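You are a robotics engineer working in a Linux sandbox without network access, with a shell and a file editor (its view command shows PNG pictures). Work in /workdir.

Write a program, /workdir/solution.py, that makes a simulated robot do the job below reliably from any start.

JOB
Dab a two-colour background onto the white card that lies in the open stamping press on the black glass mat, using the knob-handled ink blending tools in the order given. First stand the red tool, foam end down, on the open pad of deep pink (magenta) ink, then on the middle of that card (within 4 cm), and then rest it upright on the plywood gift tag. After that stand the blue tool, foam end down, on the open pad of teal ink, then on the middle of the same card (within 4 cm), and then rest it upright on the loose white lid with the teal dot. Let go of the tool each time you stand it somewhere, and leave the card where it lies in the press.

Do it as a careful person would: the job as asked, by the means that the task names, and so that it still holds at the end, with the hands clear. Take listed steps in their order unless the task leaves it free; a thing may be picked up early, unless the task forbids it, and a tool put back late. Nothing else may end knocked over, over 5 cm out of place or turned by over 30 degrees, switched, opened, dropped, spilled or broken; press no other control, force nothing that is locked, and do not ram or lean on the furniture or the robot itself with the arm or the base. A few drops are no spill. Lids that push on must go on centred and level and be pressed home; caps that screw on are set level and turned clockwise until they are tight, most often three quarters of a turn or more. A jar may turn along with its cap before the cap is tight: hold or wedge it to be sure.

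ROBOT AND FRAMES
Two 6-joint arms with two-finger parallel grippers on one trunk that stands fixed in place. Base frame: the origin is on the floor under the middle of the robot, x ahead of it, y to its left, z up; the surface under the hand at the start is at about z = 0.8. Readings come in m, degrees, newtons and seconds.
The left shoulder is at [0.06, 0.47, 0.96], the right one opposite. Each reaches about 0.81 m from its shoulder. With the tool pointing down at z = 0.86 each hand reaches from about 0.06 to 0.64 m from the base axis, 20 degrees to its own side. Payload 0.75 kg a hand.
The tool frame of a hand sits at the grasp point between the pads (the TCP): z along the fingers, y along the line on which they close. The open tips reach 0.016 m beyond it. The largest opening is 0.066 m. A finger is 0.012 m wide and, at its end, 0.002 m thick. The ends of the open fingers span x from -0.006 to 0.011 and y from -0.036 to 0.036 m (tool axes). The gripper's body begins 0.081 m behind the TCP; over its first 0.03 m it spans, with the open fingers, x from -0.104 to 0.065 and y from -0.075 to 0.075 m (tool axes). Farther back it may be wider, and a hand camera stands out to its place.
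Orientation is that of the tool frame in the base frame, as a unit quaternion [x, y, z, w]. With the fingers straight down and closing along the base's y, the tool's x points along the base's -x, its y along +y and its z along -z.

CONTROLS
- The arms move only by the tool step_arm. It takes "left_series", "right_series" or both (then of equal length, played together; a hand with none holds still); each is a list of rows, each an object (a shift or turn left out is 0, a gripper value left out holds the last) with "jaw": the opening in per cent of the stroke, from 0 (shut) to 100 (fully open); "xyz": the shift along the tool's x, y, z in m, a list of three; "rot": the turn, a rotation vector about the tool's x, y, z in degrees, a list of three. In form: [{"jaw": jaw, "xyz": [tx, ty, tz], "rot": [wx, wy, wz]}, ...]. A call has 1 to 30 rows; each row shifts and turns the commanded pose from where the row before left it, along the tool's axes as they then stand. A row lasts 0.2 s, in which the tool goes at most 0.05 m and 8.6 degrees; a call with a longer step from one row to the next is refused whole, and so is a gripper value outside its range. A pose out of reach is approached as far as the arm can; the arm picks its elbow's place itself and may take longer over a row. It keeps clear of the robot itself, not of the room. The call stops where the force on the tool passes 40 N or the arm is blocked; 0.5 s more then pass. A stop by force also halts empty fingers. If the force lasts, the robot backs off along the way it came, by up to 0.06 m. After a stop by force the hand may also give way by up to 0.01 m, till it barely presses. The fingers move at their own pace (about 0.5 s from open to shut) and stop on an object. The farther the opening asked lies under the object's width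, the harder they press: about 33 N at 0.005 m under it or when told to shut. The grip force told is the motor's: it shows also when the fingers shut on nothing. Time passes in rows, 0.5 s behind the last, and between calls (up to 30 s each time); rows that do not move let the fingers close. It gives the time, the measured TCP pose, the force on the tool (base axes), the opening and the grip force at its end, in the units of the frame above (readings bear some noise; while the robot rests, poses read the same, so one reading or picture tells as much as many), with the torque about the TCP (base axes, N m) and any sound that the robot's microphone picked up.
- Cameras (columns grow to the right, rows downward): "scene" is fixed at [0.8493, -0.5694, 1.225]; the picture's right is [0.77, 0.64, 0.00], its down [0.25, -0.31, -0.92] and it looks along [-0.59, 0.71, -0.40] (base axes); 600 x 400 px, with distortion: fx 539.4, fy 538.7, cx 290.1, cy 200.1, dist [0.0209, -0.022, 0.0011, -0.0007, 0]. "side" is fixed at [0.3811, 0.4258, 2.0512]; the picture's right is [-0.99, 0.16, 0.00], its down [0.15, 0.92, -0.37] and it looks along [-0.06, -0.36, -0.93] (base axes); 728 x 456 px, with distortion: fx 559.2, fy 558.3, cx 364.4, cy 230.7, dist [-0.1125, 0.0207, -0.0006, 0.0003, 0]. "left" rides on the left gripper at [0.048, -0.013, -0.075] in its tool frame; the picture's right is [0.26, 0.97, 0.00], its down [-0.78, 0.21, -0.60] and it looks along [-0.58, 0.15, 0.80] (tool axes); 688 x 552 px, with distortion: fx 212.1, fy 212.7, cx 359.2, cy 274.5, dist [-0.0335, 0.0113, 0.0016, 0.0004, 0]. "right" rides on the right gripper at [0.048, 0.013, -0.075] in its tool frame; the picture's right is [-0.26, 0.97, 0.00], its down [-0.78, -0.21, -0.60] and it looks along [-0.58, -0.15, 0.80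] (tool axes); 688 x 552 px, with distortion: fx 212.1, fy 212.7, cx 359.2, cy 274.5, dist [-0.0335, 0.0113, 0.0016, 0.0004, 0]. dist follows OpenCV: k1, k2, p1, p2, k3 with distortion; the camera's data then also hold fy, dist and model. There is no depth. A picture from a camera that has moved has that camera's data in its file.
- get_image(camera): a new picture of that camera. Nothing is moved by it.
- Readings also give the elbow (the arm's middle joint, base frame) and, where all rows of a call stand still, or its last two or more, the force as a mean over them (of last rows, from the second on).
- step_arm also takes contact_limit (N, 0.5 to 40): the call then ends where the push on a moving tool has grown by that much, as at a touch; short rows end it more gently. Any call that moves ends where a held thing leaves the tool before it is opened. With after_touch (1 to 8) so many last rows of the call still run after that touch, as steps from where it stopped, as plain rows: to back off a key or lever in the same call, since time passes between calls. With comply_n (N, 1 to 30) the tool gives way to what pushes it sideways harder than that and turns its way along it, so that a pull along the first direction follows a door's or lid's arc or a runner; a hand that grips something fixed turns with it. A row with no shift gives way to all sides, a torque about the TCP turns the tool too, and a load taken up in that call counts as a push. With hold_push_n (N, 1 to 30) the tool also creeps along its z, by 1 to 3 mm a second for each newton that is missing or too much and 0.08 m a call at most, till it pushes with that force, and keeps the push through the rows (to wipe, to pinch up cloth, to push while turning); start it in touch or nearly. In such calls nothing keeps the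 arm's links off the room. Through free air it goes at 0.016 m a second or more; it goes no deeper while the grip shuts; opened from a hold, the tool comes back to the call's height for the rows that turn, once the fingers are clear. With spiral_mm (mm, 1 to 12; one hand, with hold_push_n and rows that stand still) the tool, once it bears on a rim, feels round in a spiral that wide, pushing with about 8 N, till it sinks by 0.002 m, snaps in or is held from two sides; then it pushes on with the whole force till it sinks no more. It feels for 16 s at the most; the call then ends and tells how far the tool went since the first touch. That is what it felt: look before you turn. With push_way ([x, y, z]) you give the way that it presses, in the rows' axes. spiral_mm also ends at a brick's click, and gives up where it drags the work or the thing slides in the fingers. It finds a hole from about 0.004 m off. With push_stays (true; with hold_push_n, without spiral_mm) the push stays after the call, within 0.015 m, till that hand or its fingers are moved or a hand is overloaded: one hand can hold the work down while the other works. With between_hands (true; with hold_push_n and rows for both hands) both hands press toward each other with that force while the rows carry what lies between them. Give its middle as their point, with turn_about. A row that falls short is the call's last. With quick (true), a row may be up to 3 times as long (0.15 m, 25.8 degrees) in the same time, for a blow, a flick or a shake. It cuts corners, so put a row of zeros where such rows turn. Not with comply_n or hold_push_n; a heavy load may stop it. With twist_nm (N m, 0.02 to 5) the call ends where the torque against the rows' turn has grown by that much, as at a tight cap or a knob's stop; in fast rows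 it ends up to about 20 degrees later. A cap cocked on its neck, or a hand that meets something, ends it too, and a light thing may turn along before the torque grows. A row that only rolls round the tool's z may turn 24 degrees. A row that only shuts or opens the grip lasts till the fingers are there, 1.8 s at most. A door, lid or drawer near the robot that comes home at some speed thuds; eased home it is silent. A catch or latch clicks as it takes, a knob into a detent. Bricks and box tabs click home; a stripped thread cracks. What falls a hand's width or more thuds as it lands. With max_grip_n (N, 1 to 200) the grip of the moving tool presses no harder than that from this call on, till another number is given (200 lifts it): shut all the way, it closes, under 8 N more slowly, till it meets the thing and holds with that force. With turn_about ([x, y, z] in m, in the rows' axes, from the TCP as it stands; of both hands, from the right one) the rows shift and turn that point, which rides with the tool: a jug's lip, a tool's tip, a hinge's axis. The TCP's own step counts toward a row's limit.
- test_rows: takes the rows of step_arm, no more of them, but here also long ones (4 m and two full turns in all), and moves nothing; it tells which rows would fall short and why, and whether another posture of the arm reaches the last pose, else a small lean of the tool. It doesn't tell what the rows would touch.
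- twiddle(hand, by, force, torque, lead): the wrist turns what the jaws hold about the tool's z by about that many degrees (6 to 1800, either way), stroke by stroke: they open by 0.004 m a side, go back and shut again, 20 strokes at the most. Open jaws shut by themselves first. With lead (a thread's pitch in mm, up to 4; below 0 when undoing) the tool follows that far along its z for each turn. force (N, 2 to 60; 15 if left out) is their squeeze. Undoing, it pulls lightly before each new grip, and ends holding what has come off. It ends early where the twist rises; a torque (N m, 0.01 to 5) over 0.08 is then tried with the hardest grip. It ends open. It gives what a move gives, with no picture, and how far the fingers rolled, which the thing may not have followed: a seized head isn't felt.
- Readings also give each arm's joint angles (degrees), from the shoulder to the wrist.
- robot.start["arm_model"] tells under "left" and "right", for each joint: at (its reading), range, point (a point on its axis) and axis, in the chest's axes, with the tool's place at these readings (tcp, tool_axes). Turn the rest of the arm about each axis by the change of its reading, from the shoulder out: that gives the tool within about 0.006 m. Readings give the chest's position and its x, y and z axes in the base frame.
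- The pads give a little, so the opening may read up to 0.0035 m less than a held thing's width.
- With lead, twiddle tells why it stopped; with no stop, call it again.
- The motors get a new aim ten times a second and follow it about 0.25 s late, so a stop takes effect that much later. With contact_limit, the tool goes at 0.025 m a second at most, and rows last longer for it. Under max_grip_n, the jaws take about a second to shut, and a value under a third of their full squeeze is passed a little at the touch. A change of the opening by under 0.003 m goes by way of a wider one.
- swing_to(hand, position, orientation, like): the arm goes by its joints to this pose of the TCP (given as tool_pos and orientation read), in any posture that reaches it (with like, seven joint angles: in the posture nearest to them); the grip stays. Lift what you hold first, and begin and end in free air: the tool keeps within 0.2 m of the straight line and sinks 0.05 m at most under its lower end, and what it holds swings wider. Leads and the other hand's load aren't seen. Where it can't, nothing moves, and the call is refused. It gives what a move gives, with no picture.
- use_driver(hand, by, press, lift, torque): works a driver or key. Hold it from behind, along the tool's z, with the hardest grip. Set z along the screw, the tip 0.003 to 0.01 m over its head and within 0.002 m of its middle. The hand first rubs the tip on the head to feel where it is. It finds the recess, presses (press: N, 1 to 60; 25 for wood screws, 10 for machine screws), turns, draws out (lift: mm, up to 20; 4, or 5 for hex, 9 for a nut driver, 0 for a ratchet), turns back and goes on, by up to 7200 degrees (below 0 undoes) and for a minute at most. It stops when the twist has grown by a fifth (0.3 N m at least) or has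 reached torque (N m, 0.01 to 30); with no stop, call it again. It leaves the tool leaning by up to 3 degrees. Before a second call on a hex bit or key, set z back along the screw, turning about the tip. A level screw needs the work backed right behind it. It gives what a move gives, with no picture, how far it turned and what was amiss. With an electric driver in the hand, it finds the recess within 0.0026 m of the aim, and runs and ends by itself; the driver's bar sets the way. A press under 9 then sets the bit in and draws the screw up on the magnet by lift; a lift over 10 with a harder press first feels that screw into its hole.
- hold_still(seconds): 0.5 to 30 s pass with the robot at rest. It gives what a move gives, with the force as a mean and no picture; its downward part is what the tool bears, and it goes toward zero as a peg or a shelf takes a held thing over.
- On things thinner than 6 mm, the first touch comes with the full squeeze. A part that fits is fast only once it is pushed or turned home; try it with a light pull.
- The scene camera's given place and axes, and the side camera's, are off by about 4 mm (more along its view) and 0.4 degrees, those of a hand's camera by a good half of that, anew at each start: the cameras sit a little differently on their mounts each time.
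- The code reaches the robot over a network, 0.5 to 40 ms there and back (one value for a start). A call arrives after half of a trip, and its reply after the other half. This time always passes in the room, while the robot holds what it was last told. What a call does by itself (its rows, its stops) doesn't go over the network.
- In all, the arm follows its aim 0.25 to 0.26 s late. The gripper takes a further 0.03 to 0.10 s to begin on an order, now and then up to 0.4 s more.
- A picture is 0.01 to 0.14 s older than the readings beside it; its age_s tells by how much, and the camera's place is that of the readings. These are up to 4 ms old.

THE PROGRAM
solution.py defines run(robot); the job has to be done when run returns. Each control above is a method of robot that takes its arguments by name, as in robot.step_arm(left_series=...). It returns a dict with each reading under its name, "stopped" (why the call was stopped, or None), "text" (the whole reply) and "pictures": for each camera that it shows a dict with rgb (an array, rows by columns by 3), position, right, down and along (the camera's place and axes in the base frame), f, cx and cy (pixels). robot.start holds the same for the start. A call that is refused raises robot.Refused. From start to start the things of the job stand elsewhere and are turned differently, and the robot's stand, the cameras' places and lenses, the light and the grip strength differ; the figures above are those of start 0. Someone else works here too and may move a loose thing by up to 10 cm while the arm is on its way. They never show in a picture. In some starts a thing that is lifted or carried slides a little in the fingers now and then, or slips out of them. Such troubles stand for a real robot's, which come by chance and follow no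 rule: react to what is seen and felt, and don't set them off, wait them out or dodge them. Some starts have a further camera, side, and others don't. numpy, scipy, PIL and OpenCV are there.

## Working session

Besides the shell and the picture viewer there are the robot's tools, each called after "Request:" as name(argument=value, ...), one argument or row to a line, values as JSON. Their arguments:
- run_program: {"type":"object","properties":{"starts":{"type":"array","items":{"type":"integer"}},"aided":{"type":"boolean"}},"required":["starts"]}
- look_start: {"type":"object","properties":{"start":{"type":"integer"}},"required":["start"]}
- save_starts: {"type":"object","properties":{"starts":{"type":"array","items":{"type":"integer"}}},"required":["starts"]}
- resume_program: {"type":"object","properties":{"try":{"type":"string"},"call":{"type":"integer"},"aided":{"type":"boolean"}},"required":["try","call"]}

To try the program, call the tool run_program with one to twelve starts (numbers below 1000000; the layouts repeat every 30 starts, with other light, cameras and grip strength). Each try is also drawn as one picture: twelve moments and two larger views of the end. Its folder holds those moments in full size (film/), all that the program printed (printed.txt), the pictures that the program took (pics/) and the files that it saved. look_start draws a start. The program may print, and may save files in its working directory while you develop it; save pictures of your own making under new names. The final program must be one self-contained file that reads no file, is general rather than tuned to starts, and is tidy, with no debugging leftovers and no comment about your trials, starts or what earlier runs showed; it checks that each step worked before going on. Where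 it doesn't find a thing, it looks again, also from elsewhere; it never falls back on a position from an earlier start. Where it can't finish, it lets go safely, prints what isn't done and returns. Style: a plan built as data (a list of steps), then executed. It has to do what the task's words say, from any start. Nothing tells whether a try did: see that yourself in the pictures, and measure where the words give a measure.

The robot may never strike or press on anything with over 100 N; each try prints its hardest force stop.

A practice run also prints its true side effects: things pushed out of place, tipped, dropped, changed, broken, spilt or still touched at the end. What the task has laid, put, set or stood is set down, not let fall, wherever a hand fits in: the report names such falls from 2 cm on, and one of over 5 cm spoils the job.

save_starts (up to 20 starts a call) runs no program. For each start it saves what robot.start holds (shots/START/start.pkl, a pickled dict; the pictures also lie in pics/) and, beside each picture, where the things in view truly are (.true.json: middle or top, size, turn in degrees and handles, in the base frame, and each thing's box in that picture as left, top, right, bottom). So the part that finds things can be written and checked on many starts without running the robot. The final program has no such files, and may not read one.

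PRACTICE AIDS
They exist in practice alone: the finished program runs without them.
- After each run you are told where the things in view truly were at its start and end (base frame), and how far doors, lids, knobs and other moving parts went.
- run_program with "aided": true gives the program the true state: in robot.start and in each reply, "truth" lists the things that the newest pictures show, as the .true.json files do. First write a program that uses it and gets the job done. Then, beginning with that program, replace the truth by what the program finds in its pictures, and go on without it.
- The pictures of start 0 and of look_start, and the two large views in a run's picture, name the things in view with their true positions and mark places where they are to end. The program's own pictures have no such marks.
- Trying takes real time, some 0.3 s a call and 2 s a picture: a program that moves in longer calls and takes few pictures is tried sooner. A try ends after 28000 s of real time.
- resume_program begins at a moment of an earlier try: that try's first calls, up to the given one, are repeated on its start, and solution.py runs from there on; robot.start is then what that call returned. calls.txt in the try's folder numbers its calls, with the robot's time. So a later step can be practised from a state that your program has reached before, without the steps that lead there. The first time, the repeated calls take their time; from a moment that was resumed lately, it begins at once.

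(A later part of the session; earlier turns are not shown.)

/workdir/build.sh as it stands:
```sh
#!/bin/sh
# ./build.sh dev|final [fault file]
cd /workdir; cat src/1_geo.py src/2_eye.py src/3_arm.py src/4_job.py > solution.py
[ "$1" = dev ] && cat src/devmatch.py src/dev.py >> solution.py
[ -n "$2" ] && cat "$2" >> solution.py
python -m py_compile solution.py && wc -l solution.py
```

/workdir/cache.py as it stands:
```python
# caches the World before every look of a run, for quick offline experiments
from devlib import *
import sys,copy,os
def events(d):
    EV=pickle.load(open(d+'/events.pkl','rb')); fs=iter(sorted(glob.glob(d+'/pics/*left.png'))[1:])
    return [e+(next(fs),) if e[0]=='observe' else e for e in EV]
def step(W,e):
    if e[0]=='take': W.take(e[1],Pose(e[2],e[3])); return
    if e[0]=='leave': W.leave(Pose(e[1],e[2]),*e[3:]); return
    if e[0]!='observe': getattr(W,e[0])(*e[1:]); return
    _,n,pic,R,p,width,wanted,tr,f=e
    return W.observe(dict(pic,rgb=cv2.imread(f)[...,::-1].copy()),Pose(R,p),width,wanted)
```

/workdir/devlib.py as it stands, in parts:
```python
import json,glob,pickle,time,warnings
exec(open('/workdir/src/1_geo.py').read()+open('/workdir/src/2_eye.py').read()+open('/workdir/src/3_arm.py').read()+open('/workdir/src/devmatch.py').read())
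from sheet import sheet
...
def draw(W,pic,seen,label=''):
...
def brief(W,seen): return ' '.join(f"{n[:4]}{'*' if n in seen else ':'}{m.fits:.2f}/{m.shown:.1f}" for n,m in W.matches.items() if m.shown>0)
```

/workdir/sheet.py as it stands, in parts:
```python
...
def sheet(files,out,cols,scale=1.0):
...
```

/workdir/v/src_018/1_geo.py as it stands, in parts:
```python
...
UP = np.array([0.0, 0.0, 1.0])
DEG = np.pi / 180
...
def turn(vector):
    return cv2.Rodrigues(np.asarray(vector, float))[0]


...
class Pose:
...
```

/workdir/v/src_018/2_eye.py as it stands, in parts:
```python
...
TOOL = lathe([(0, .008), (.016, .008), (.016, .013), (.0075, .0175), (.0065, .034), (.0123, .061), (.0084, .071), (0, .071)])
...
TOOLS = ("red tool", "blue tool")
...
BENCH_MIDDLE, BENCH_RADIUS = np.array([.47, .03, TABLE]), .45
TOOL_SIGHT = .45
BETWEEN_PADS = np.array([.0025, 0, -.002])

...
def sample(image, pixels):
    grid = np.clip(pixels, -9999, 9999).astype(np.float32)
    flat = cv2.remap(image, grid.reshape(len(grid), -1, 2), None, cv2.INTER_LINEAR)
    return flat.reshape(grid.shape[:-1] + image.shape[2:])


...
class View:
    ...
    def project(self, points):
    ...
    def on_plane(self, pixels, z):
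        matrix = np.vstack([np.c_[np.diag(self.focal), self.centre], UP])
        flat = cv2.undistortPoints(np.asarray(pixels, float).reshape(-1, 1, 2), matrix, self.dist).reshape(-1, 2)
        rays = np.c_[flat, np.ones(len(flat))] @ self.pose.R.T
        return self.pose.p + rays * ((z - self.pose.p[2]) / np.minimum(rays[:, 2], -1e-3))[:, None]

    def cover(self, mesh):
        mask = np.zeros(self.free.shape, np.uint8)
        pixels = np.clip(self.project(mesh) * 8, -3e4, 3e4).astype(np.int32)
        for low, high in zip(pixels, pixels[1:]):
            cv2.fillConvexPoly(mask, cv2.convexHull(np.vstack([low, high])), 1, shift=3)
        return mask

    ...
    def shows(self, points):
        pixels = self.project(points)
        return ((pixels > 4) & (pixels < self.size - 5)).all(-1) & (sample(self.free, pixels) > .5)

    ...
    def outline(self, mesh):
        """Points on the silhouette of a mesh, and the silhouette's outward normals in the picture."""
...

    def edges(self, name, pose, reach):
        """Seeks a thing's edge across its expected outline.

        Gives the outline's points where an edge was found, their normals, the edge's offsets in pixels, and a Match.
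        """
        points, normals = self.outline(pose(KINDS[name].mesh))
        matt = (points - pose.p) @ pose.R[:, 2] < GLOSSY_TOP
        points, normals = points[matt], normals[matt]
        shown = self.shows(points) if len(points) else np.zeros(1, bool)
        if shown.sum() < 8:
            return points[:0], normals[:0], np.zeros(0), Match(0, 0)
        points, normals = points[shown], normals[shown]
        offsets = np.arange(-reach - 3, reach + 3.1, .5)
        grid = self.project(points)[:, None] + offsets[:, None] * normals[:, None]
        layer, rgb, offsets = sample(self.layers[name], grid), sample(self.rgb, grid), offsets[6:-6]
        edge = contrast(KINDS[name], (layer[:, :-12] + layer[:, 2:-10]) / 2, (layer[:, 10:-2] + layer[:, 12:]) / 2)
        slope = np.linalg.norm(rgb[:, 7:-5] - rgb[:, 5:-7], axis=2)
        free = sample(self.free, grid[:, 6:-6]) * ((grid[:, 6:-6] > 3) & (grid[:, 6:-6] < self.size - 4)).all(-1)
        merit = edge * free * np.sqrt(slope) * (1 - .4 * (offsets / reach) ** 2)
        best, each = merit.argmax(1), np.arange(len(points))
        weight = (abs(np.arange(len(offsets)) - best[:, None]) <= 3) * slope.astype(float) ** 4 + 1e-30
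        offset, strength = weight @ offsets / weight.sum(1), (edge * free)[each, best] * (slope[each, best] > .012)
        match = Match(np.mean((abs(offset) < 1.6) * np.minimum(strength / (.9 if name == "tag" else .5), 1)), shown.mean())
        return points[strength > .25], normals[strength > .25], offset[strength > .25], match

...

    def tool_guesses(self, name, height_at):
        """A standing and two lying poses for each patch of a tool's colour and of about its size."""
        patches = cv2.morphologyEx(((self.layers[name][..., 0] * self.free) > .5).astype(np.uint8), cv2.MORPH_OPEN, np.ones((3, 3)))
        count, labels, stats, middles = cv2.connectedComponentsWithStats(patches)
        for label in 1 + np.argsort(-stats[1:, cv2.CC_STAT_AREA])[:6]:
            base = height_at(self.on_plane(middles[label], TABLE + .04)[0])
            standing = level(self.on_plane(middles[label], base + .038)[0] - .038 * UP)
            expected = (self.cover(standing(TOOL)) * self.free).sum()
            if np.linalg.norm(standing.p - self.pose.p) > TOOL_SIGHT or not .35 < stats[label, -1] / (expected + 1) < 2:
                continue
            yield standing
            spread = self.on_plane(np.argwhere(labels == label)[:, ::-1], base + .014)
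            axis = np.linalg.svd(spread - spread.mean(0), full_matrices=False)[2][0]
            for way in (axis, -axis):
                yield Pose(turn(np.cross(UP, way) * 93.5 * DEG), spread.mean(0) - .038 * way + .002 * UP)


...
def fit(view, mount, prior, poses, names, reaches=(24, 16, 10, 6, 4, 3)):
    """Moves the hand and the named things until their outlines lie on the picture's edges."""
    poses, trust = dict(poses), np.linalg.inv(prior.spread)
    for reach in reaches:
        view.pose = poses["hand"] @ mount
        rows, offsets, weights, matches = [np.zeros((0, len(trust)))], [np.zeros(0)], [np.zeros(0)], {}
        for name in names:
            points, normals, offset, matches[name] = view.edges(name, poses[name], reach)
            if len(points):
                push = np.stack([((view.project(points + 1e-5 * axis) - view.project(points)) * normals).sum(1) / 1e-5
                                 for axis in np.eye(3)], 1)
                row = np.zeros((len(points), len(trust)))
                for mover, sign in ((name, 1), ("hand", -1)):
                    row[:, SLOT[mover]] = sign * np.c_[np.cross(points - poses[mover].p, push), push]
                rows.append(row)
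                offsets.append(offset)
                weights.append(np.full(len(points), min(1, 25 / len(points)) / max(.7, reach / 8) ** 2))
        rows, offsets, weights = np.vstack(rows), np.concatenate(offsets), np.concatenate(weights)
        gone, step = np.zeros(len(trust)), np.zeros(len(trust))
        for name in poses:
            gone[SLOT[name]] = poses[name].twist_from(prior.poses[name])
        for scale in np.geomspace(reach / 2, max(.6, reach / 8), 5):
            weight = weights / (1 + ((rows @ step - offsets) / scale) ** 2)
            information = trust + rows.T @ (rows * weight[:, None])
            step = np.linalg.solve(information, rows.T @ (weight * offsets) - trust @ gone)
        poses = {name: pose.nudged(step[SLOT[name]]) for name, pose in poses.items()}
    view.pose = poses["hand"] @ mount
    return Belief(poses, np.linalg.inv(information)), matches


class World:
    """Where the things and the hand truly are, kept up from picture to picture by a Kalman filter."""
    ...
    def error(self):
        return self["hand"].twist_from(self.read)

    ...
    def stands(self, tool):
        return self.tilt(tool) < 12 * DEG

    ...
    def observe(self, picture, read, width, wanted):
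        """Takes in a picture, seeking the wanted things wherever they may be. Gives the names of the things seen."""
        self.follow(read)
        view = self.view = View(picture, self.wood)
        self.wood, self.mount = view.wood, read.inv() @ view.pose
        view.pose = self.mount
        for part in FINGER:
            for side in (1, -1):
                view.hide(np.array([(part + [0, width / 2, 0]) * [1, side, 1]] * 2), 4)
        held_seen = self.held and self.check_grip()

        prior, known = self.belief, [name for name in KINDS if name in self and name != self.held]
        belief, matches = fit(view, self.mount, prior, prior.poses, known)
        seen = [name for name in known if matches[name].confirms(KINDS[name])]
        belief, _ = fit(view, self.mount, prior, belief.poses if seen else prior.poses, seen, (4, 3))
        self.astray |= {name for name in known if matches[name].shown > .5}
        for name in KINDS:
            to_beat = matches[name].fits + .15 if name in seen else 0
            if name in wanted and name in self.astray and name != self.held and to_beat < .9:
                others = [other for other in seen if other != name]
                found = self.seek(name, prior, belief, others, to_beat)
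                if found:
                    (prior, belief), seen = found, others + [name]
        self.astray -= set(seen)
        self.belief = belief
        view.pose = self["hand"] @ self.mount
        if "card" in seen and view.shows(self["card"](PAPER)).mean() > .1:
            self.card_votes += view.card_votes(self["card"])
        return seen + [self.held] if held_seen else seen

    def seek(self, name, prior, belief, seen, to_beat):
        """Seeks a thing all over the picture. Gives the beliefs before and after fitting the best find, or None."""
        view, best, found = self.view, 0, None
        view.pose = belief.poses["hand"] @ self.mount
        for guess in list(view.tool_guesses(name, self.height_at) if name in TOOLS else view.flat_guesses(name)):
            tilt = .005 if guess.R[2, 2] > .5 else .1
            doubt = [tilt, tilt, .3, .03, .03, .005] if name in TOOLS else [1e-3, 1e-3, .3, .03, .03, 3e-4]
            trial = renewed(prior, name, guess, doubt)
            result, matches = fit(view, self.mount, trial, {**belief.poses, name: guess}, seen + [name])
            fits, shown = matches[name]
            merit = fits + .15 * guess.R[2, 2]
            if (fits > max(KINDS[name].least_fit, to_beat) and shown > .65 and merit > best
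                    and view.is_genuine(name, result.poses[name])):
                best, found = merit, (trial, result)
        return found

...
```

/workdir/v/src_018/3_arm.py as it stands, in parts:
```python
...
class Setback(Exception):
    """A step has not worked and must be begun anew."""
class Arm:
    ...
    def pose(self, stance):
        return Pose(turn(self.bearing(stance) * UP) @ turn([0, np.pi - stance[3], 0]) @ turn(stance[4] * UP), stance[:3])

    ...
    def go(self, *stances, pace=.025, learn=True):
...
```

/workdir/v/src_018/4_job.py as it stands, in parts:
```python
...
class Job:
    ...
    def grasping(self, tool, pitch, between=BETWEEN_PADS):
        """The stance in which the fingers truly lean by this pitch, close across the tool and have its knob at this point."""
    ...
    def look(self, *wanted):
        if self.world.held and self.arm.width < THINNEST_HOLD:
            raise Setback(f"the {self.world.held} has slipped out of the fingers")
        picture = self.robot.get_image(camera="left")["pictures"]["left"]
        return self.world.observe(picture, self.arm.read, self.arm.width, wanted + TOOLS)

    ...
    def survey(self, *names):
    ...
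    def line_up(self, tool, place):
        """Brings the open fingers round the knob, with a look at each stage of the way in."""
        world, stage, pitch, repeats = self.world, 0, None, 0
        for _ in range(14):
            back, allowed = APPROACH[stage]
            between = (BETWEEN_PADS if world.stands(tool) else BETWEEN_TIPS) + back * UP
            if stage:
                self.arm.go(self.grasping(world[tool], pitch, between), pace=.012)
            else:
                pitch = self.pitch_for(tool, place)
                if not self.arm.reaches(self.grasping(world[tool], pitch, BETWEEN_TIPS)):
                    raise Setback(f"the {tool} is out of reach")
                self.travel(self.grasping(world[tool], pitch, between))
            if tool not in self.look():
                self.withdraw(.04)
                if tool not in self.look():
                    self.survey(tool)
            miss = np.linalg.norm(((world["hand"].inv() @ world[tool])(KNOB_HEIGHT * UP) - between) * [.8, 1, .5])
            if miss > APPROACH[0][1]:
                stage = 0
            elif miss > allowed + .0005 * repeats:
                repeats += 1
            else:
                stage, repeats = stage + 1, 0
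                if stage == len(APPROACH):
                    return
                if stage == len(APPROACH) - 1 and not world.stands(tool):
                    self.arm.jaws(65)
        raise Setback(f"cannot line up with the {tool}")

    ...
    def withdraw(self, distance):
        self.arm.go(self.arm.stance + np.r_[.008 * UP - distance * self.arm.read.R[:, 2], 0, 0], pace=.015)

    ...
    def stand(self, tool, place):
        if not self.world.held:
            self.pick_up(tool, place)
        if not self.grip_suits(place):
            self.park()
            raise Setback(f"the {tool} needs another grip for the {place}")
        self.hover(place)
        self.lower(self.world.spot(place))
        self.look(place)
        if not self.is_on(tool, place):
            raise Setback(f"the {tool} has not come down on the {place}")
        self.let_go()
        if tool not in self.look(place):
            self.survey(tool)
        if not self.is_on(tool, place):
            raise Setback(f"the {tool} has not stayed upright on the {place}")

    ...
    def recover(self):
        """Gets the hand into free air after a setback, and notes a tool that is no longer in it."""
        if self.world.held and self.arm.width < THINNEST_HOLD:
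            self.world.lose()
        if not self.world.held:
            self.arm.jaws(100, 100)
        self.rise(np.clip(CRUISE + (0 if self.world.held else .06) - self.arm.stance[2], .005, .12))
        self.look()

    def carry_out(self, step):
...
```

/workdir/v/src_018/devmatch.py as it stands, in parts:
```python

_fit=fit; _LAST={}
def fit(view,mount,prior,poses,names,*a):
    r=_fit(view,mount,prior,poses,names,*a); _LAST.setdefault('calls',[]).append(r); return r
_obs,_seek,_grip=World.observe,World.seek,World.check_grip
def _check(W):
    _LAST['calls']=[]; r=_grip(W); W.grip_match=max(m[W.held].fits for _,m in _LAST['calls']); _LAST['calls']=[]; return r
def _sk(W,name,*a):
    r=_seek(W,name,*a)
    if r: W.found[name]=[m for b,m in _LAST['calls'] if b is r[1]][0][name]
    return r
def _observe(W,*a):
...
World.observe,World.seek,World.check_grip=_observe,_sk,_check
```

View /workdir/v/a.png

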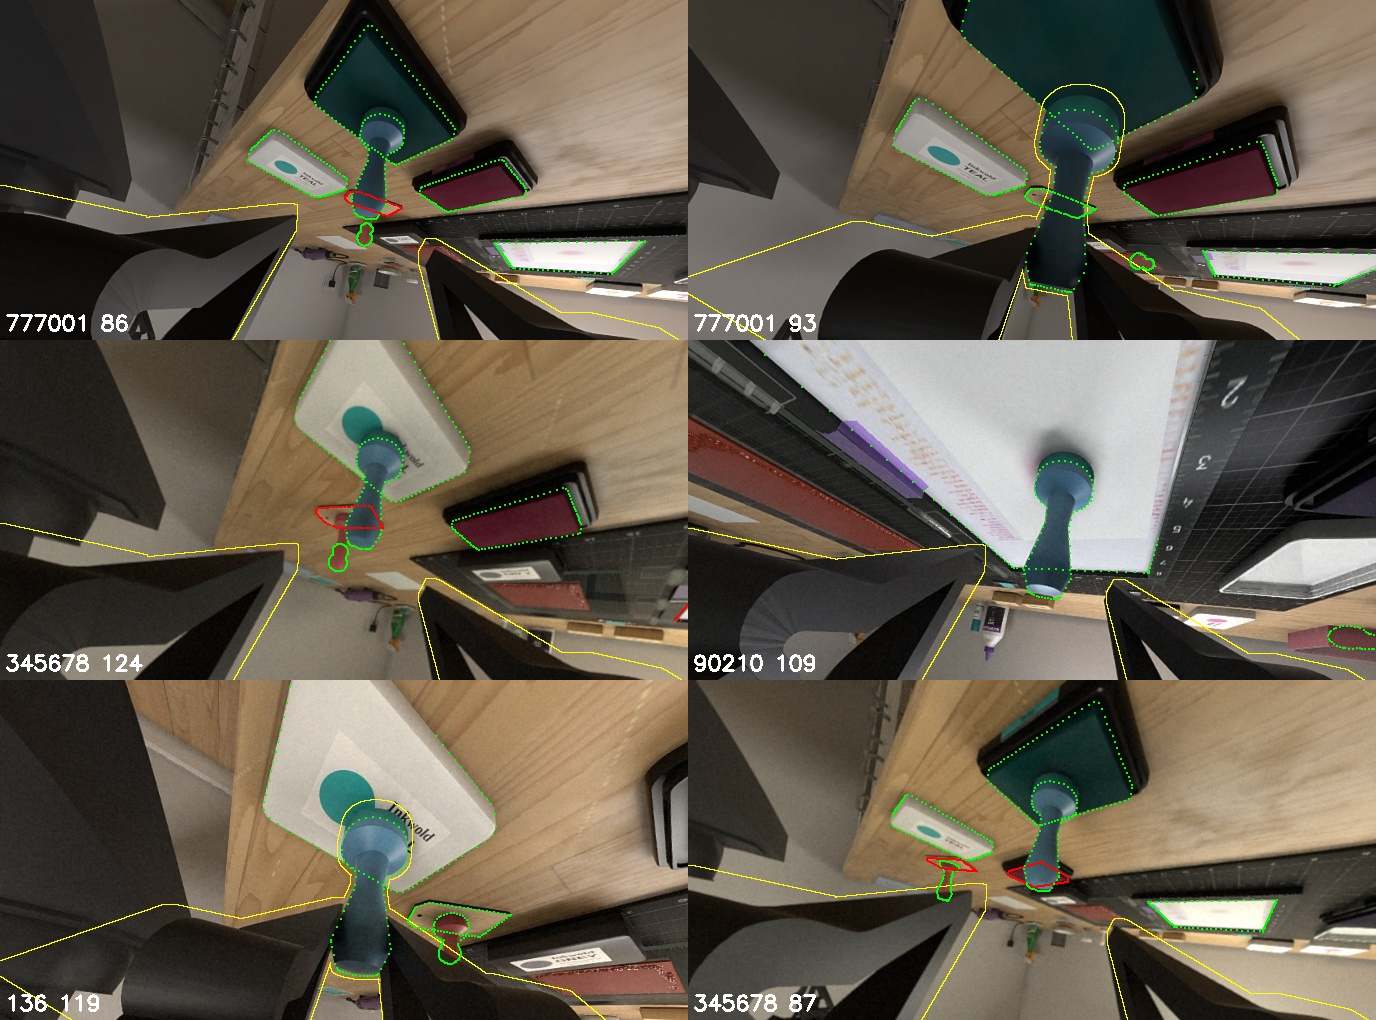

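```bash
cd /workdir; python - <<'E'
def sub(f,a,b):
    s=open(f).read(); assert s.count(a)==1,(f,a,s.count(a)); open(f,'w').write(s.replace(a,b))
f='src/2_eye.py'
sub(f,'''    def edges(self, name, pose, reach):
        """Seeks a thing's edge across its expected outline.
''','''    def edges(self, name, pose, reach, tools):
        """Seeks a thing's edge across its expected outline, where the tools at these poses do not hide it.
''')
sub(f,'''        shown = self.shows(points) if len(points) else np.zeros(1, bool)
        if shown.sum() < 8:
''','''        shown = self.shows(points) if len(points) else np.zeros(1, bool)
        for tool in tools if shown.any() else ():
            behind = np.linalg.norm(points - self.pose.p, axis=1) > np.linalg.norm(tool(.06 * UP) - self.pose.p)
            shown &= ~behind | (sample(cv2.dilate(self.cover(tool(TOOL)), np.ones((5, 5))), self.project(points)) == 0)
        if shown.sum() < 8:
''')
sub(f,'''            points, normals, offset, matches[name] = view.edges(name, poses[name], reach)
''','''            tools = [poses[tool] for tool in TOOLS if tool in names and tool != name]
            points, normals, offset, matches[name] = view.edges(name, poses[name], reach, tools)
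''')
sub(f,'''    def tool_guesses(self, name, height_at):
        """A standing and two lying poses for each patch of a tool's colour and of about its size."""
''','''    def tool_guesses(self, name, height_at, may_lie):
        """A standing pose, and maybe two lying ones, for each patch of a tool's colour and of about its size."""
''')
sub(f,'''            expected = (self.cover(standing(TOOL)) * self.free).sum()
            if np.linalg.norm(standing.p - self.pose.p) > TOOL_SIGHT or not .35 < stats[label, -1] / (expected + 1) < 2:
                continue
            yield standing
            spread = self.on_plane(np.argwhere(labels == label)[:, ::-1], base + .014)
            axis = np.linalg.svd(spread - spread.mean(0), full_matrices=False)[2][0]
            for way in (axis, -axis):
                yield Pose(turn(np.cross(UP, way) * 93.5 * DEG), spread.mean(0) - .038 * way + .002 * UP)
''','''            expected, distance = (self.cover(standing(TOOL)) * self.free).sum(), np.linalg.norm(standing.p - self.pose.p)
            if distance > STANDING_SIGHT or not .35 < stats[label, cv2.CC_STAT_AREA] / (expected + 1) < 2:
                continue
            yield standing
            if may_lie and distance < LYING_SIGHT:
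                spread = self.on_plane(np.argwhere(labels == label)[:, ::-1], base + .014)
                axis = np.linalg.svd(spread - spread.mean(0), full_matrices=False)[2][0]
                for way in (axis, -axis):
                    yield Pose(turn(np.cross(UP, way) * 93.5 * DEG), spread.mean(0) - .038 * way + .002 * UP)
''')
sub(f,"TOOL_SIGHT = .45\n","STANDING_SIGHT, LYING_SIGHT = .45, .37\n")
sub(f,'''        """Takes in a picture, seeking the wanted things wherever they may be. Gives the names of the things seen."""''',
'''        """Takes in a picture, seeking the wanted things and the tools if they are astray. Gives the names of those seen."""''')
sub(f,'''            if name in wanted and name in self.astray and name != self.held and to_beat < .9:
                others = [other for other in seen if other != name]
                found = self.seek(name, prior, belief, others, to_beat)
''','''            if name in wanted + TOOLS and name in self.astray and name != self.held and to_beat < .9:
                others = [other for other in seen if other != name]
                found = self.seek(name, prior, belief, others, to_beat, name in wanted)
''')
sub(f,"def seek(self, name, prior, belief, seen, to_beat):","def seek(self, name, prior, belief, seen, to_beat, may_lie):")
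sub(f,"view.tool_guesses(name, self.height_at) if","view.tool_guesses(name, self.height_at, may_lie) if")
sub(f,"if matches[name].shown > .5}","if matches[name].shown > (.5 if name in wanted else .8)}")
f='src/4_job.py'
sub(f,"self.arm.width, wanted + TOOLS)","self.arm.width, wanted)")
sub(f,'''                self.arm.go(self.grasping(world[tool], pitch, between), pace=.012)
''','''                goal = self.grasping(world[tool], pitch, between)
                self.arm.go(goal, pace=.012, learn=back > 0 or world.stands(tool))
                if not back and self.arm.stance[2] - goal[2] > .009:
                    raise Setback(f"something keeps the fingers from the {tool}")
''')
sub(f,'''            if tool not in self.look():
                self.withdraw(.04)
                if tool not in self.look():
''','''            if tool not in self.look(tool):
                self.withdraw(.04)
                if tool not in self.look(tool):
''')
sub(f,"if tool not in self.look(place):\n            self.survey(tool)","if tool not in self.look(tool, place):\n            self.survey(tool)")
sub(f,'''.005, .12))
        self.look()
''','''.005, .12))
        self.look(*(tool for tool in TOOLS if tool not in self.world))
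''')
# offline replays of older logs: they passed wanted + TOOLS
sub('cache.py',"    return [e+(next(fs),) if e[0]=='observe' else e for e in EV]","    old=d[5:8]<'019'\n    return [(e[:6]+(e[6][:-2] or ('',),)+e[7:] if old else e[:6]+(e[6] or ('',),)+e[7:])+(next(fs),) if e[0]=='observe' else e for e in EV]")
E
cat > t11.py <<'E'
from cache import *
from multiprocessing import Pool
def one(d):
    cv2.setNumThreads(1); E=events(d); W=World(Pose(E[0][3],E[0][4])); out=[]; miss=[]
    for e in E:
        b=dict(W.belief.poses); s=step(W,e)
        if e[0]!='observe': continue
        out+=['%d %s %.0fmm tilt %.0f fit %.2f'%(e[1],n,1000*np.linalg.norm(W[n].p-b[n].p),np.arccos(min(1,W[n].R[2,2]))/DEG,W.found[n].fits) for n in W.found if n in b]
        if len(e[6])==1 and e[6][0] and e[6][0] not in s: miss.append((e[1],e[6][0][:4]))
    return d[5:],out,miss
if __name__=='__main__':
    for d,out,miss in Pool(2).map(one,sorted(sum([glob.glob(f'runs/{a}*') for a in sys.argv[1:]],[]))):
        if out or miss: print(d,out,miss)
E
OMP_NUM_THREADS=1 timeout 560 python t11.py 016 018
```

```text
016_start21 ['17 pink pad 2mm tilt 0 fit 0.97', '70 red tool 24mm tilt 0 fit 0.94'] [(113, 'lid'), (115, 'lid'), (123, 'red ')]
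016_start22 [] [(124, 'red '), (128, 'blue')]
016_start24 [] [(127, 'blue')]
016_start25 [] [(124, 'red '), (128, 'blue')]
016_start26 [] [(125, 'red ')]
016_start27 [] [(127, 'blue')]
016_start28 [] [(122, 'red ')]
016_start29 ['121 red tool 10mm tilt 0 fit 0.79'] [(128, 'blue')]
018_start1187 [] [(124, 'red '), (128, 'blue')]
018_start136 [] [(127, 'red ')]
018_start259 [] [(129, 'red ')]
018_start345678 [] [(126, 'red '), (132, 'blue')]
018_start4444 ['86 red tool 13mm tilt 0 fit 0.91'] [(124, 'red ')]
018_start512 [] [(128, 'red ')]
018_start73 [] [(8, 'blue'), (132, 'red ')]
018_start777001 ['117 red tool 7mm tilt 0 fit 0.88'] [(127, 'blue')]
018_start90210 ['72 red tool 24mm tilt 0 fit 0.94'] [(126, 'red ')]
```

```bash
cd /workdir; grep -E "^\[1(09|1[0-9]) .*look" runs/016_start21/trace.txt | cut -c1-150; OMP_NUM_THREADS=1 python - <<'E'
from cache import *
d='runs/016_start21'; E=events(d); W=World(Pose(E[0][3],E[0][4])); ims=[]
for e in E:
    s=step(W,e)
    if e[0]=='observe' and 109<=e[1]<=119:
        print(e[1],W.error[:3]/DEG,W.error[3:]*1000,brief(W,s))
        if e[1] in (113,115): ims.append(draw(W,dict(rgb=cv2.imread(e[-1])[...,::-1]),s,str(e[1])))
sheet(ims,'v/a.png',2,1)
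E
```

```text
[111 140.9] look [-1.3  1.1  4.2] [ 7.6  3.1 -1.1] card*0.88/0.3 HELD 0.95 knob [ 2.  -1.3 -2.3] axis 32 tilt [-0.1 -1.9] footz 0.8301 
[113 146.5] look [-1.1  2.5  3.9] [-0.3 -1.7  3.5] pink*1.00/0.5 lid*1.00/0.8 tag*0.84/1.0 HELD 0.95 knob [ 2.3 -2.5 -4.4] axis 36 tilt [ 4.3 -3.1] fo
[115 148.5] look [-1.2  2.7  3.6] [-0.9 -1.8  3.6] pink*0.94/0.2 lid*1.00/0.6 tag*0.82/1.0 HELD 0.97 knob [ 2.4 -2.6 -4. ] axis 36 tilt [-0.3  0.5] fo
[118 152.0] look [-1.1  2.6  3.6] [-1.5 -2.4  3.4] pink*0.97/0.2 lid*1.00/0.7 tag*0.75/0.9 HELD 0.99 knob [ 2.7 -2.3 -4.4] axis 36 tilt [-0.2  0.2] fo
111 [-1.3  1.   4.3] [ 8.2  3.3 -1.3] card*0.81/0.3
113 [-1.1  2.5  3.8] [ 0.3 -1.1  3.2] pink*0.98/0.5 red *0.73/0.8 tag*0.91/0.9
115 [-1.3  2.6  3.6] [-0.1 -1.5  3.2] pink*0.96/0.2 red *0.69/0.9 tag*0.89/0.9
118 [-1.3  2.6  3.7] [-0.7 -2.3  3.3] pink*0.91/0.2 red *0.77/0.7 tag*0.84/0.8 lid*1.00/0.7
```

View /workdir/v/a.png

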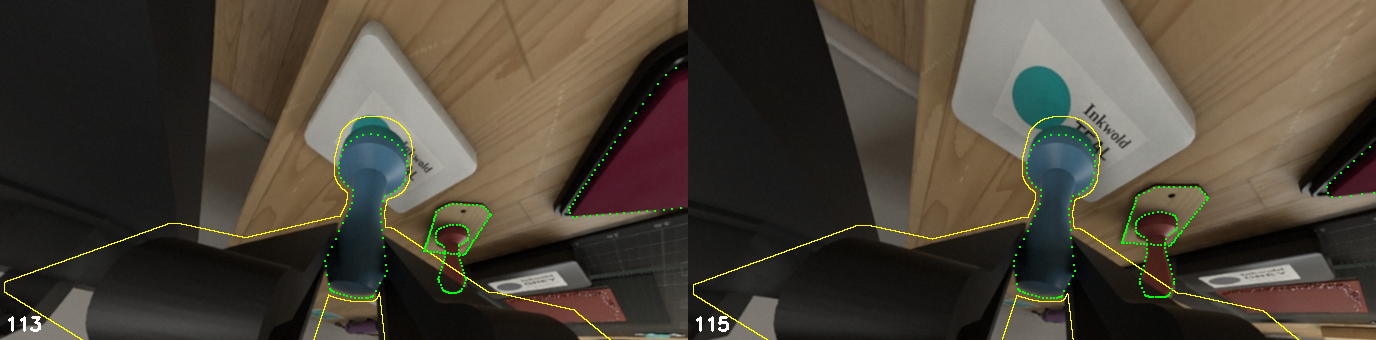

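```bash
cd /workdir; grep " look " runs/016_start21/trace.txt | head -3 | cut -c1-190; OMP_NUM_THREADS=1 python - <<'E'
from cache import *
d='runs/016_start21'; E=events(d); W=World(Pose(E[0][3],E[0][4]))
sk=World.seek
def seek(W,name,*a):
    n=len(_LAST['calls']); r=sk(W,name,*a)
    if name=='lid': print('  lid trials',[('%.2f/%.2f'%m['lid']) for _,m in _LAST['calls'][n:]])
    return r
import devlib; _LAST=devlib._LAST; World.seek=seek
for e in E[:3]:
    s=step(W,e); print(e[1],e[6],brief(W,s))
E
```

```text
[  4   4.5] look [-0.1  0.7 -0.2] [-0.3  0.8  1.9] pink*1.00/0.7 teal*1.00/1.0 lid*1.00/0.7 red *1.00/1.0 blue*1.00/1.0  FOUND pink pad,teal pad,lid,red tool,blue tool
[  6   9.7] look [-1.6  1.4  0.4] [-3.1 -1.  -1.4] pink*1.00/1.0 lid*1.00/0.5 red *1.00/1.0 card*0.93/0.8 tag*1.00/1.0  FOUND card,tag
[  8  13.7] look [-1.4  2.   1.5] [-1.8 -1.8  0. ] pink*0.97/0.8 teal*0.95/0.2 lid*1.00/0.8 card*0.86/0.6 red *0.98/1.0 tag*1.00/0.4  
  lid trials ['1.00/0.65', '0.69/1.00', '0.82/0.76']
4 ('tag', 'red tool', 'pink pad', 'lid', 'card', 'teal pad', 'blue tool') pink*1.00/0.7 teal*1.00/1.0 red *1.00/1.0 blue*0.98/1.0
6 ('tag', 'card') pink*1.00/1.0 red *1.00/1.0 card*0.93/0.8 tag*1.00/1.0
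8 ('',) pink*0.91/0.8 teal*0.95/0.2 card*0.88/0.6 red *1.00/1.0 tag*1.00/0.4
```

```bash
cd /workdir; python mkfault.py "{16:[(0,'drop',0.3,-60,0),(1,'stop')],7:[(2,'drop',0.6,0,0),(4,'drop',0.3,0,0),(5,'drop',0.8,0,0)],3:[(0,'drop',0.5,0,0),(1,'drop',0.8,0,0),(2,'drop',0.3,0,0),(3,'stop')]}"; ./build.sh dev src/fault.py
```

```text
1060 solution.py
```

Request:
run_program(
  starts=[16,7,3],
  aided=true,
)

```text
start 16: the program ran to its end; ended at 101 s after 65 calls; force stops 0; side effects: none; picture: runs/019_start16/film.png
truly, at the start (base frame, m): ink blending tool middle [0.471, 0.173, 0.835], turned -86.0 degrees; pink ink pad middle [0.412, 0.051, 0.809], turned -2.0 degrees; card panel middle [0.667, 0.184, 0.81], its own corners [[0.596, 0.236, 0.81], [0.598, 0.127, 0.81], [0.739, 0.131, 0.81], [0.737, 0.24, 0.81]], 100% lying open; plywood gift tag middle [0.427, -0.121, 0.801], turned 30.0 degrees; ink blending tool middle [0.307, 0.25, 0.835], turned 99.0 degrees; teal ink pad middle [0.308, 0.098, 0.809], turned 174.0 degrees; teal ink pad lid middle [0.3, -0.08, 0.806], turned -90.0 degrees; grey ink pad lid middle [0.529, -0.072, 0.82], turned 2.0 degrees; grey ink pad middle [0.529, -0.072, 0.814], turned 2.0 degrees; masking tape strip middle [0.642, 0.076, 0.813], turned -90.0 degrees; background stamp middle [0.67, -0.064, 0.817], turned -89.0 degrees
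truly, at the end (base frame, m): ink blending tool middle [0.414, 0.049, 0.853], turned -82.0 degrees; pink ink pad middle [0.412, 0.051, 0.809], turned -2.0 degrees; card panel middle [0.667, 0.184, 0.81], its own corners [[0.596, 0.236, 0.81], [0.598, 0.127, 0.81], [0.739, 0.131, 0.81], [0.737, 0.24, 0.81]], 100% lying open; plywood gift tag middle [0.427, -0.121, 0.801], turned 30.0 degrees; ink blending tool middle [0.307, 0.25, 0.835], turned 99.0 degrees; teal ink pad middle [0.308, 0.098, 0.809], turned 174.0 degrees; teal ink pad lid middle [0.3, -0.08, 0.806], turned -90.0 degrees; grey ink pad lid middle [0.529, -0.072, 0.82], turned 2.0 degrees; grey ink pad middle [0.529, -0.072, 0.814], turned 2.0 degrees; masking tape strip middle [0.642, 0.076, 0.813], turned -90.0 degrees; scrap paper sheet middle [0.698, 0.162, 0.809], its own corners [[0.589, 0.244, 0.809], [0.59, 0.079, 0.809], [0.807, 0.08, 0.809], [0.806, 0.245, 0.809]], 100% lying open; stamping press middle [0.698, 0.16, 0.812], turned -90.0 degrees; background stamp middle [0.67, -0.064, 0.817], turned -89.0 degrees; glass craft mat middle [0.708, 0.106, 0.802], turned -90.0 degrees; cleaning cloth middle [0.405, -0.674, 0.803], its own corners [[0.296, -0.577, 0.803], [0.305, -0.772, 0.803], [0.501, -0.764, 0.806], [0.493, -0.57, 0.803]], 100% lying open; stamping press lid middle [0.699, -0.046, 0.812], turned to 181.0 degrees (shut 0.0, open 181.0)
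truly, parts that move: stamping press lid turns from 0 (shut) to 181 (open) degrees: 181 at the start, 181 to 181 on the way, 181 at the end; embossing folder leaf turns from 0 (shut) to 112 (open) degrees: -0 at the start, -0 to -0 on the way, -0 at the end; embosser platform slides from 0 (shut) to 252 (open) mm: 0 at the start, 0 to 0 on the way, 0 at the end; embosser crank turns from 0 (shut) to 360 (open) degrees: 0 at the start, 0 to 0 on the way, 0 at the end
CRASH f, step.action)(*step.things)
           ~~~~~~~~~~~~~~~~~~~~~~~~~~^^^^^^^^^^^^^^
  File "solution.py", line 1058, in stand2
    if due('stop',lambda l:l==(tool,place)): raise SystemError('test over')
                                             ^^^^^^^^^^^^^^^^^^^^^^^^^^^^^^
SystemError: test over

start 7: the program ran to its end; ended at 570 s after 434 calls; force stops 0; side effects: dauber tipped; dauber was dropped, not set down; picture: runs/019_start7/film.png
truly, at the start (base frame, m): ink blending tool middle [0.469, 0.143, 0.835], turned -92.0 degrees; pink ink pad middle [0.474, 0.038, 0.809], turned -169.0 degrees; card panel middle [0.717, 0.184, 0.81], its own corners [[0.646, 0.237, 0.81], [0.648, 0.128, 0.81], [0.789, 0.131, 0.81], [0.787, 0.24, 0.81]], 100% lying open; plywood gift tag middle [0.469, -0.11, 0.801], turned -162.0 degrees; ink blending tool middle [0.317, 0.183, 0.835], turned -33.0 degrees; teal ink pad middle [0.344, 0.036, 0.809], turned 178.0 degrees; teal ink pad lid middle [0.35, -0.08, 0.806], turned -90.0 degrees; grey ink pad lid middle [0.579, -0.072, 0.82], turned 2.0 degrees; grey ink pad middle [0.579, -0.072, 0.814], turned 2.0 degrees
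truly, at the end (base frame, m): ink blending tool middle [0.47, -0.112, 0.838], turned -116.0 degrees; pink ink pad middle [0.473, 0.042, 0.809], turned -169.0 degrees; card panel middle [0.718, 0.184, 0.81], its own corners [[0.646, 0.237, 0.81], [0.648, 0.128, 0.81], [0.789, 0.131, 0.81], [0.787, 0.24, 0.81]], 100% lying open; plywood gift tag middle [0.469, -0.11, 0.801], turned -162.0 degrees; ink blending tool middle [0.507, -0.071, 0.816], turned 131.0 degrees; teal ink pad middle [0.344, 0.036, 0.809], turned 178.0 degrees; teal ink pad lid middle [0.35, -0.08, 0.806], turned -90.0 degrees; grey ink pad lid middle [0.58, -0.072, 0.82], turned 2.0 degrees; cleaning cloth middle [0.455, -0.674, 0.803], its own corners [[0.346, -0.577, 0.803], [0.355, -0.772, 0.803], [0.552, -0.764, 0.806], [0.543, -0.57, 0.803]], 100% lying open; grey ink pad middle [0.58, -0.072, 0.814], turned 2.0 degrees; masking tape strip middle [0.692, 0.076, 0.813], turned -90.0 degrees
truly, parts that move: stamping press lid turns from 0 (shut) to 181 (open) degrees: 181 at the start, 181 to 181 on the way, 181 at the end; embosser crank turns from 0 (shut) to 360 (open) degrees: 0 at the start, 0 to 0 on the way, 0 at the end; embossing folder leaf turns from 0 (shut) to 112 (open) degrees: -0 at the start, -0 to -0 on the way, -0 at the end; embosser platform slides from 0 (shut) to 252 (open) mm: 0 at the start, 0 to 0 on the way, 0 at the end
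Stopped: cannot line up with the blue tool. Not done:
- stand the blue tool on the lid
- confirm the red tool on the tag
- confirm the blue tool on the lid

start 3: the program ran to its end; ended at 209 s after 150 calls; force stops 0; side effects: dauber tipped; picture: runs/019_start3/film.png
truly, at the start (base frame, m): ink blending tool middle [0.463, 0.176, 0.835], turned 142.0 degrees; pink ink pad middle [0.415, 0.06, 0.809], turned -90.0 degrees; card panel middle [0.667, 0.184, 0.81], its own corners [[0.596, 0.237, 0.81], [0.598, 0.128, 0.81], [0.739, 0.131, 0.81], [0.737, 0.24, 0.81]], 100% lying open; plywood gift tag middle [0.408, -0.04, 0.801], turned -70.0 degrees; ink blending tool middle [0.328, 0.229, 0.835], turned -64.0 degrees; teal ink pad middle [0.273, 0.07, 0.809], turned -90.0 degrees; teal ink pad lid middle [0.3, -0.08, 0.806], turned -90.0 degrees; grey ink pad lid middle [0.529, -0.072, 0.82], turned 2.0 degrees; grey ink pad middle [0.529, -0.072, 0.814], turned 2.0 degrees; masking tape strip middle [0.642, 0.076, 0.813], turned -90.0 degrees; background stamp middle [0.67, -0.063, 0.817], turned -89.0 degrees; stamping press lid middle [0.699, -0.046, 0.812], turned to 181.0 degrees (shut 0.0, open 181.0); foam pad middle [0.699, -0.055, 0.807], its own corners [[0.586, 0.023, 0.807], [0.594, -0.143, 0.806], [0.812, -0.132, 0.807], [0.804, 0.033, 0.807]], 100% lying open; glass craft mat middle [0.708, 0.106, 0.802], turned -90.0 degrees; lilac ink pad middle [0.659, 0.346, 0.814], turned -105.0 degrees; scrap paper sheet middle [0.698, 0.162, 0.809], its own corners [[0.589, 0.244, 0.809], [0.59, 0.079, 0.809], [0.807, 0.08, 0.809], [0.806, 0.246, 0.809]], 100% lying open
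truly, at the end (base frame, m): ink blending tool middle [0.665, 0.088, 0.827], turned -121.0 degrees; pink ink pad middle [0.415, 0.06, 0.809], turned -90.0 degrees; card panel middle [0.668, 0.184, 0.81], its own corners [[0.597, 0.237, 0.81], [0.599, 0.128, 0.81], [0.74, 0.131, 0.81], [0.738, 0.24, 0.81]], 100% lying open; plywood gift tag middle [0.408, -0.04, 0.801], turned -70.0 degrees; ink blending tool middle [0.328, 0.229, 0.835], turned -64.0 degrees; teal ink pad middle [0.273, 0.07, 0.809], turned -90.0 degrees; teal ink pad lid middle [0.3, -0.08, 0.806], turned -90.0 degrees; grey ink pad lid middle [0.53, -0.071, 0.82], turned 1.0 degrees; cleaning cloth middle [0.405, -0.674, 0.803], its own corners [[0.296, -0.577, 0.803], [0.305, -0.772, 0.803], [0.502, -0.764, 0.806], [0.493, -0.57, 0.803]], 100% lying open; grey ink pad middle [0.53, -0.071, 0.814], turned 1.0 degrees; masking tape strip middle [0.642, 0.076, 0.813], turned -90.0 degrees; stamping press middle [0.698, 0.16, 0.812], turned -90.0 degrees; scrap paper sheet middle [0.699, 0.163, 0.809], its own corners [[0.59, 0.245, 0.809], [0.59, 0.079, 0.809], [0.808, 0.08, 0.809], [0.807, 0.246, 0.809]], 100% lying open; lilac ink pad middle [0.66, 0.346, 0.814], turned -105.0 degrees; glass craft mat middle [0.709, 0.107, 0.802], turned -90.0 degrees; background stamp middle [0.67, -0.063, 0.817], turned -89.0 degrees
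truly, parts that move: stamping press lid turns from 0 (shut) to 181 (open) degrees: 181 at the start, 181 to 181 on the way, 181 at the end; embossing folder leaf turns from 0 (shut) to 112 (open) degrees: -0 at the start, -0 to -0 on the way, -0 at the end; embosser platform slides from 0 (shut) to 252 (open) mm: 0 at the start, 0 to 0 on the way, 0 at the end; embosser crank turns from 0 (shut) to 360 (open) degrees: 0 at the start, 0 to 0 on the way, 0 at the end
Stopped: the red tool is out of reach. Not done:
- stand the red tool on the tag
- stand the blue tool on the teal pad
- stand the blue tool on the card
- stand the blue tool on the lid
- confirm the red tool on the tag
- confirm the blue tool on the lid
```

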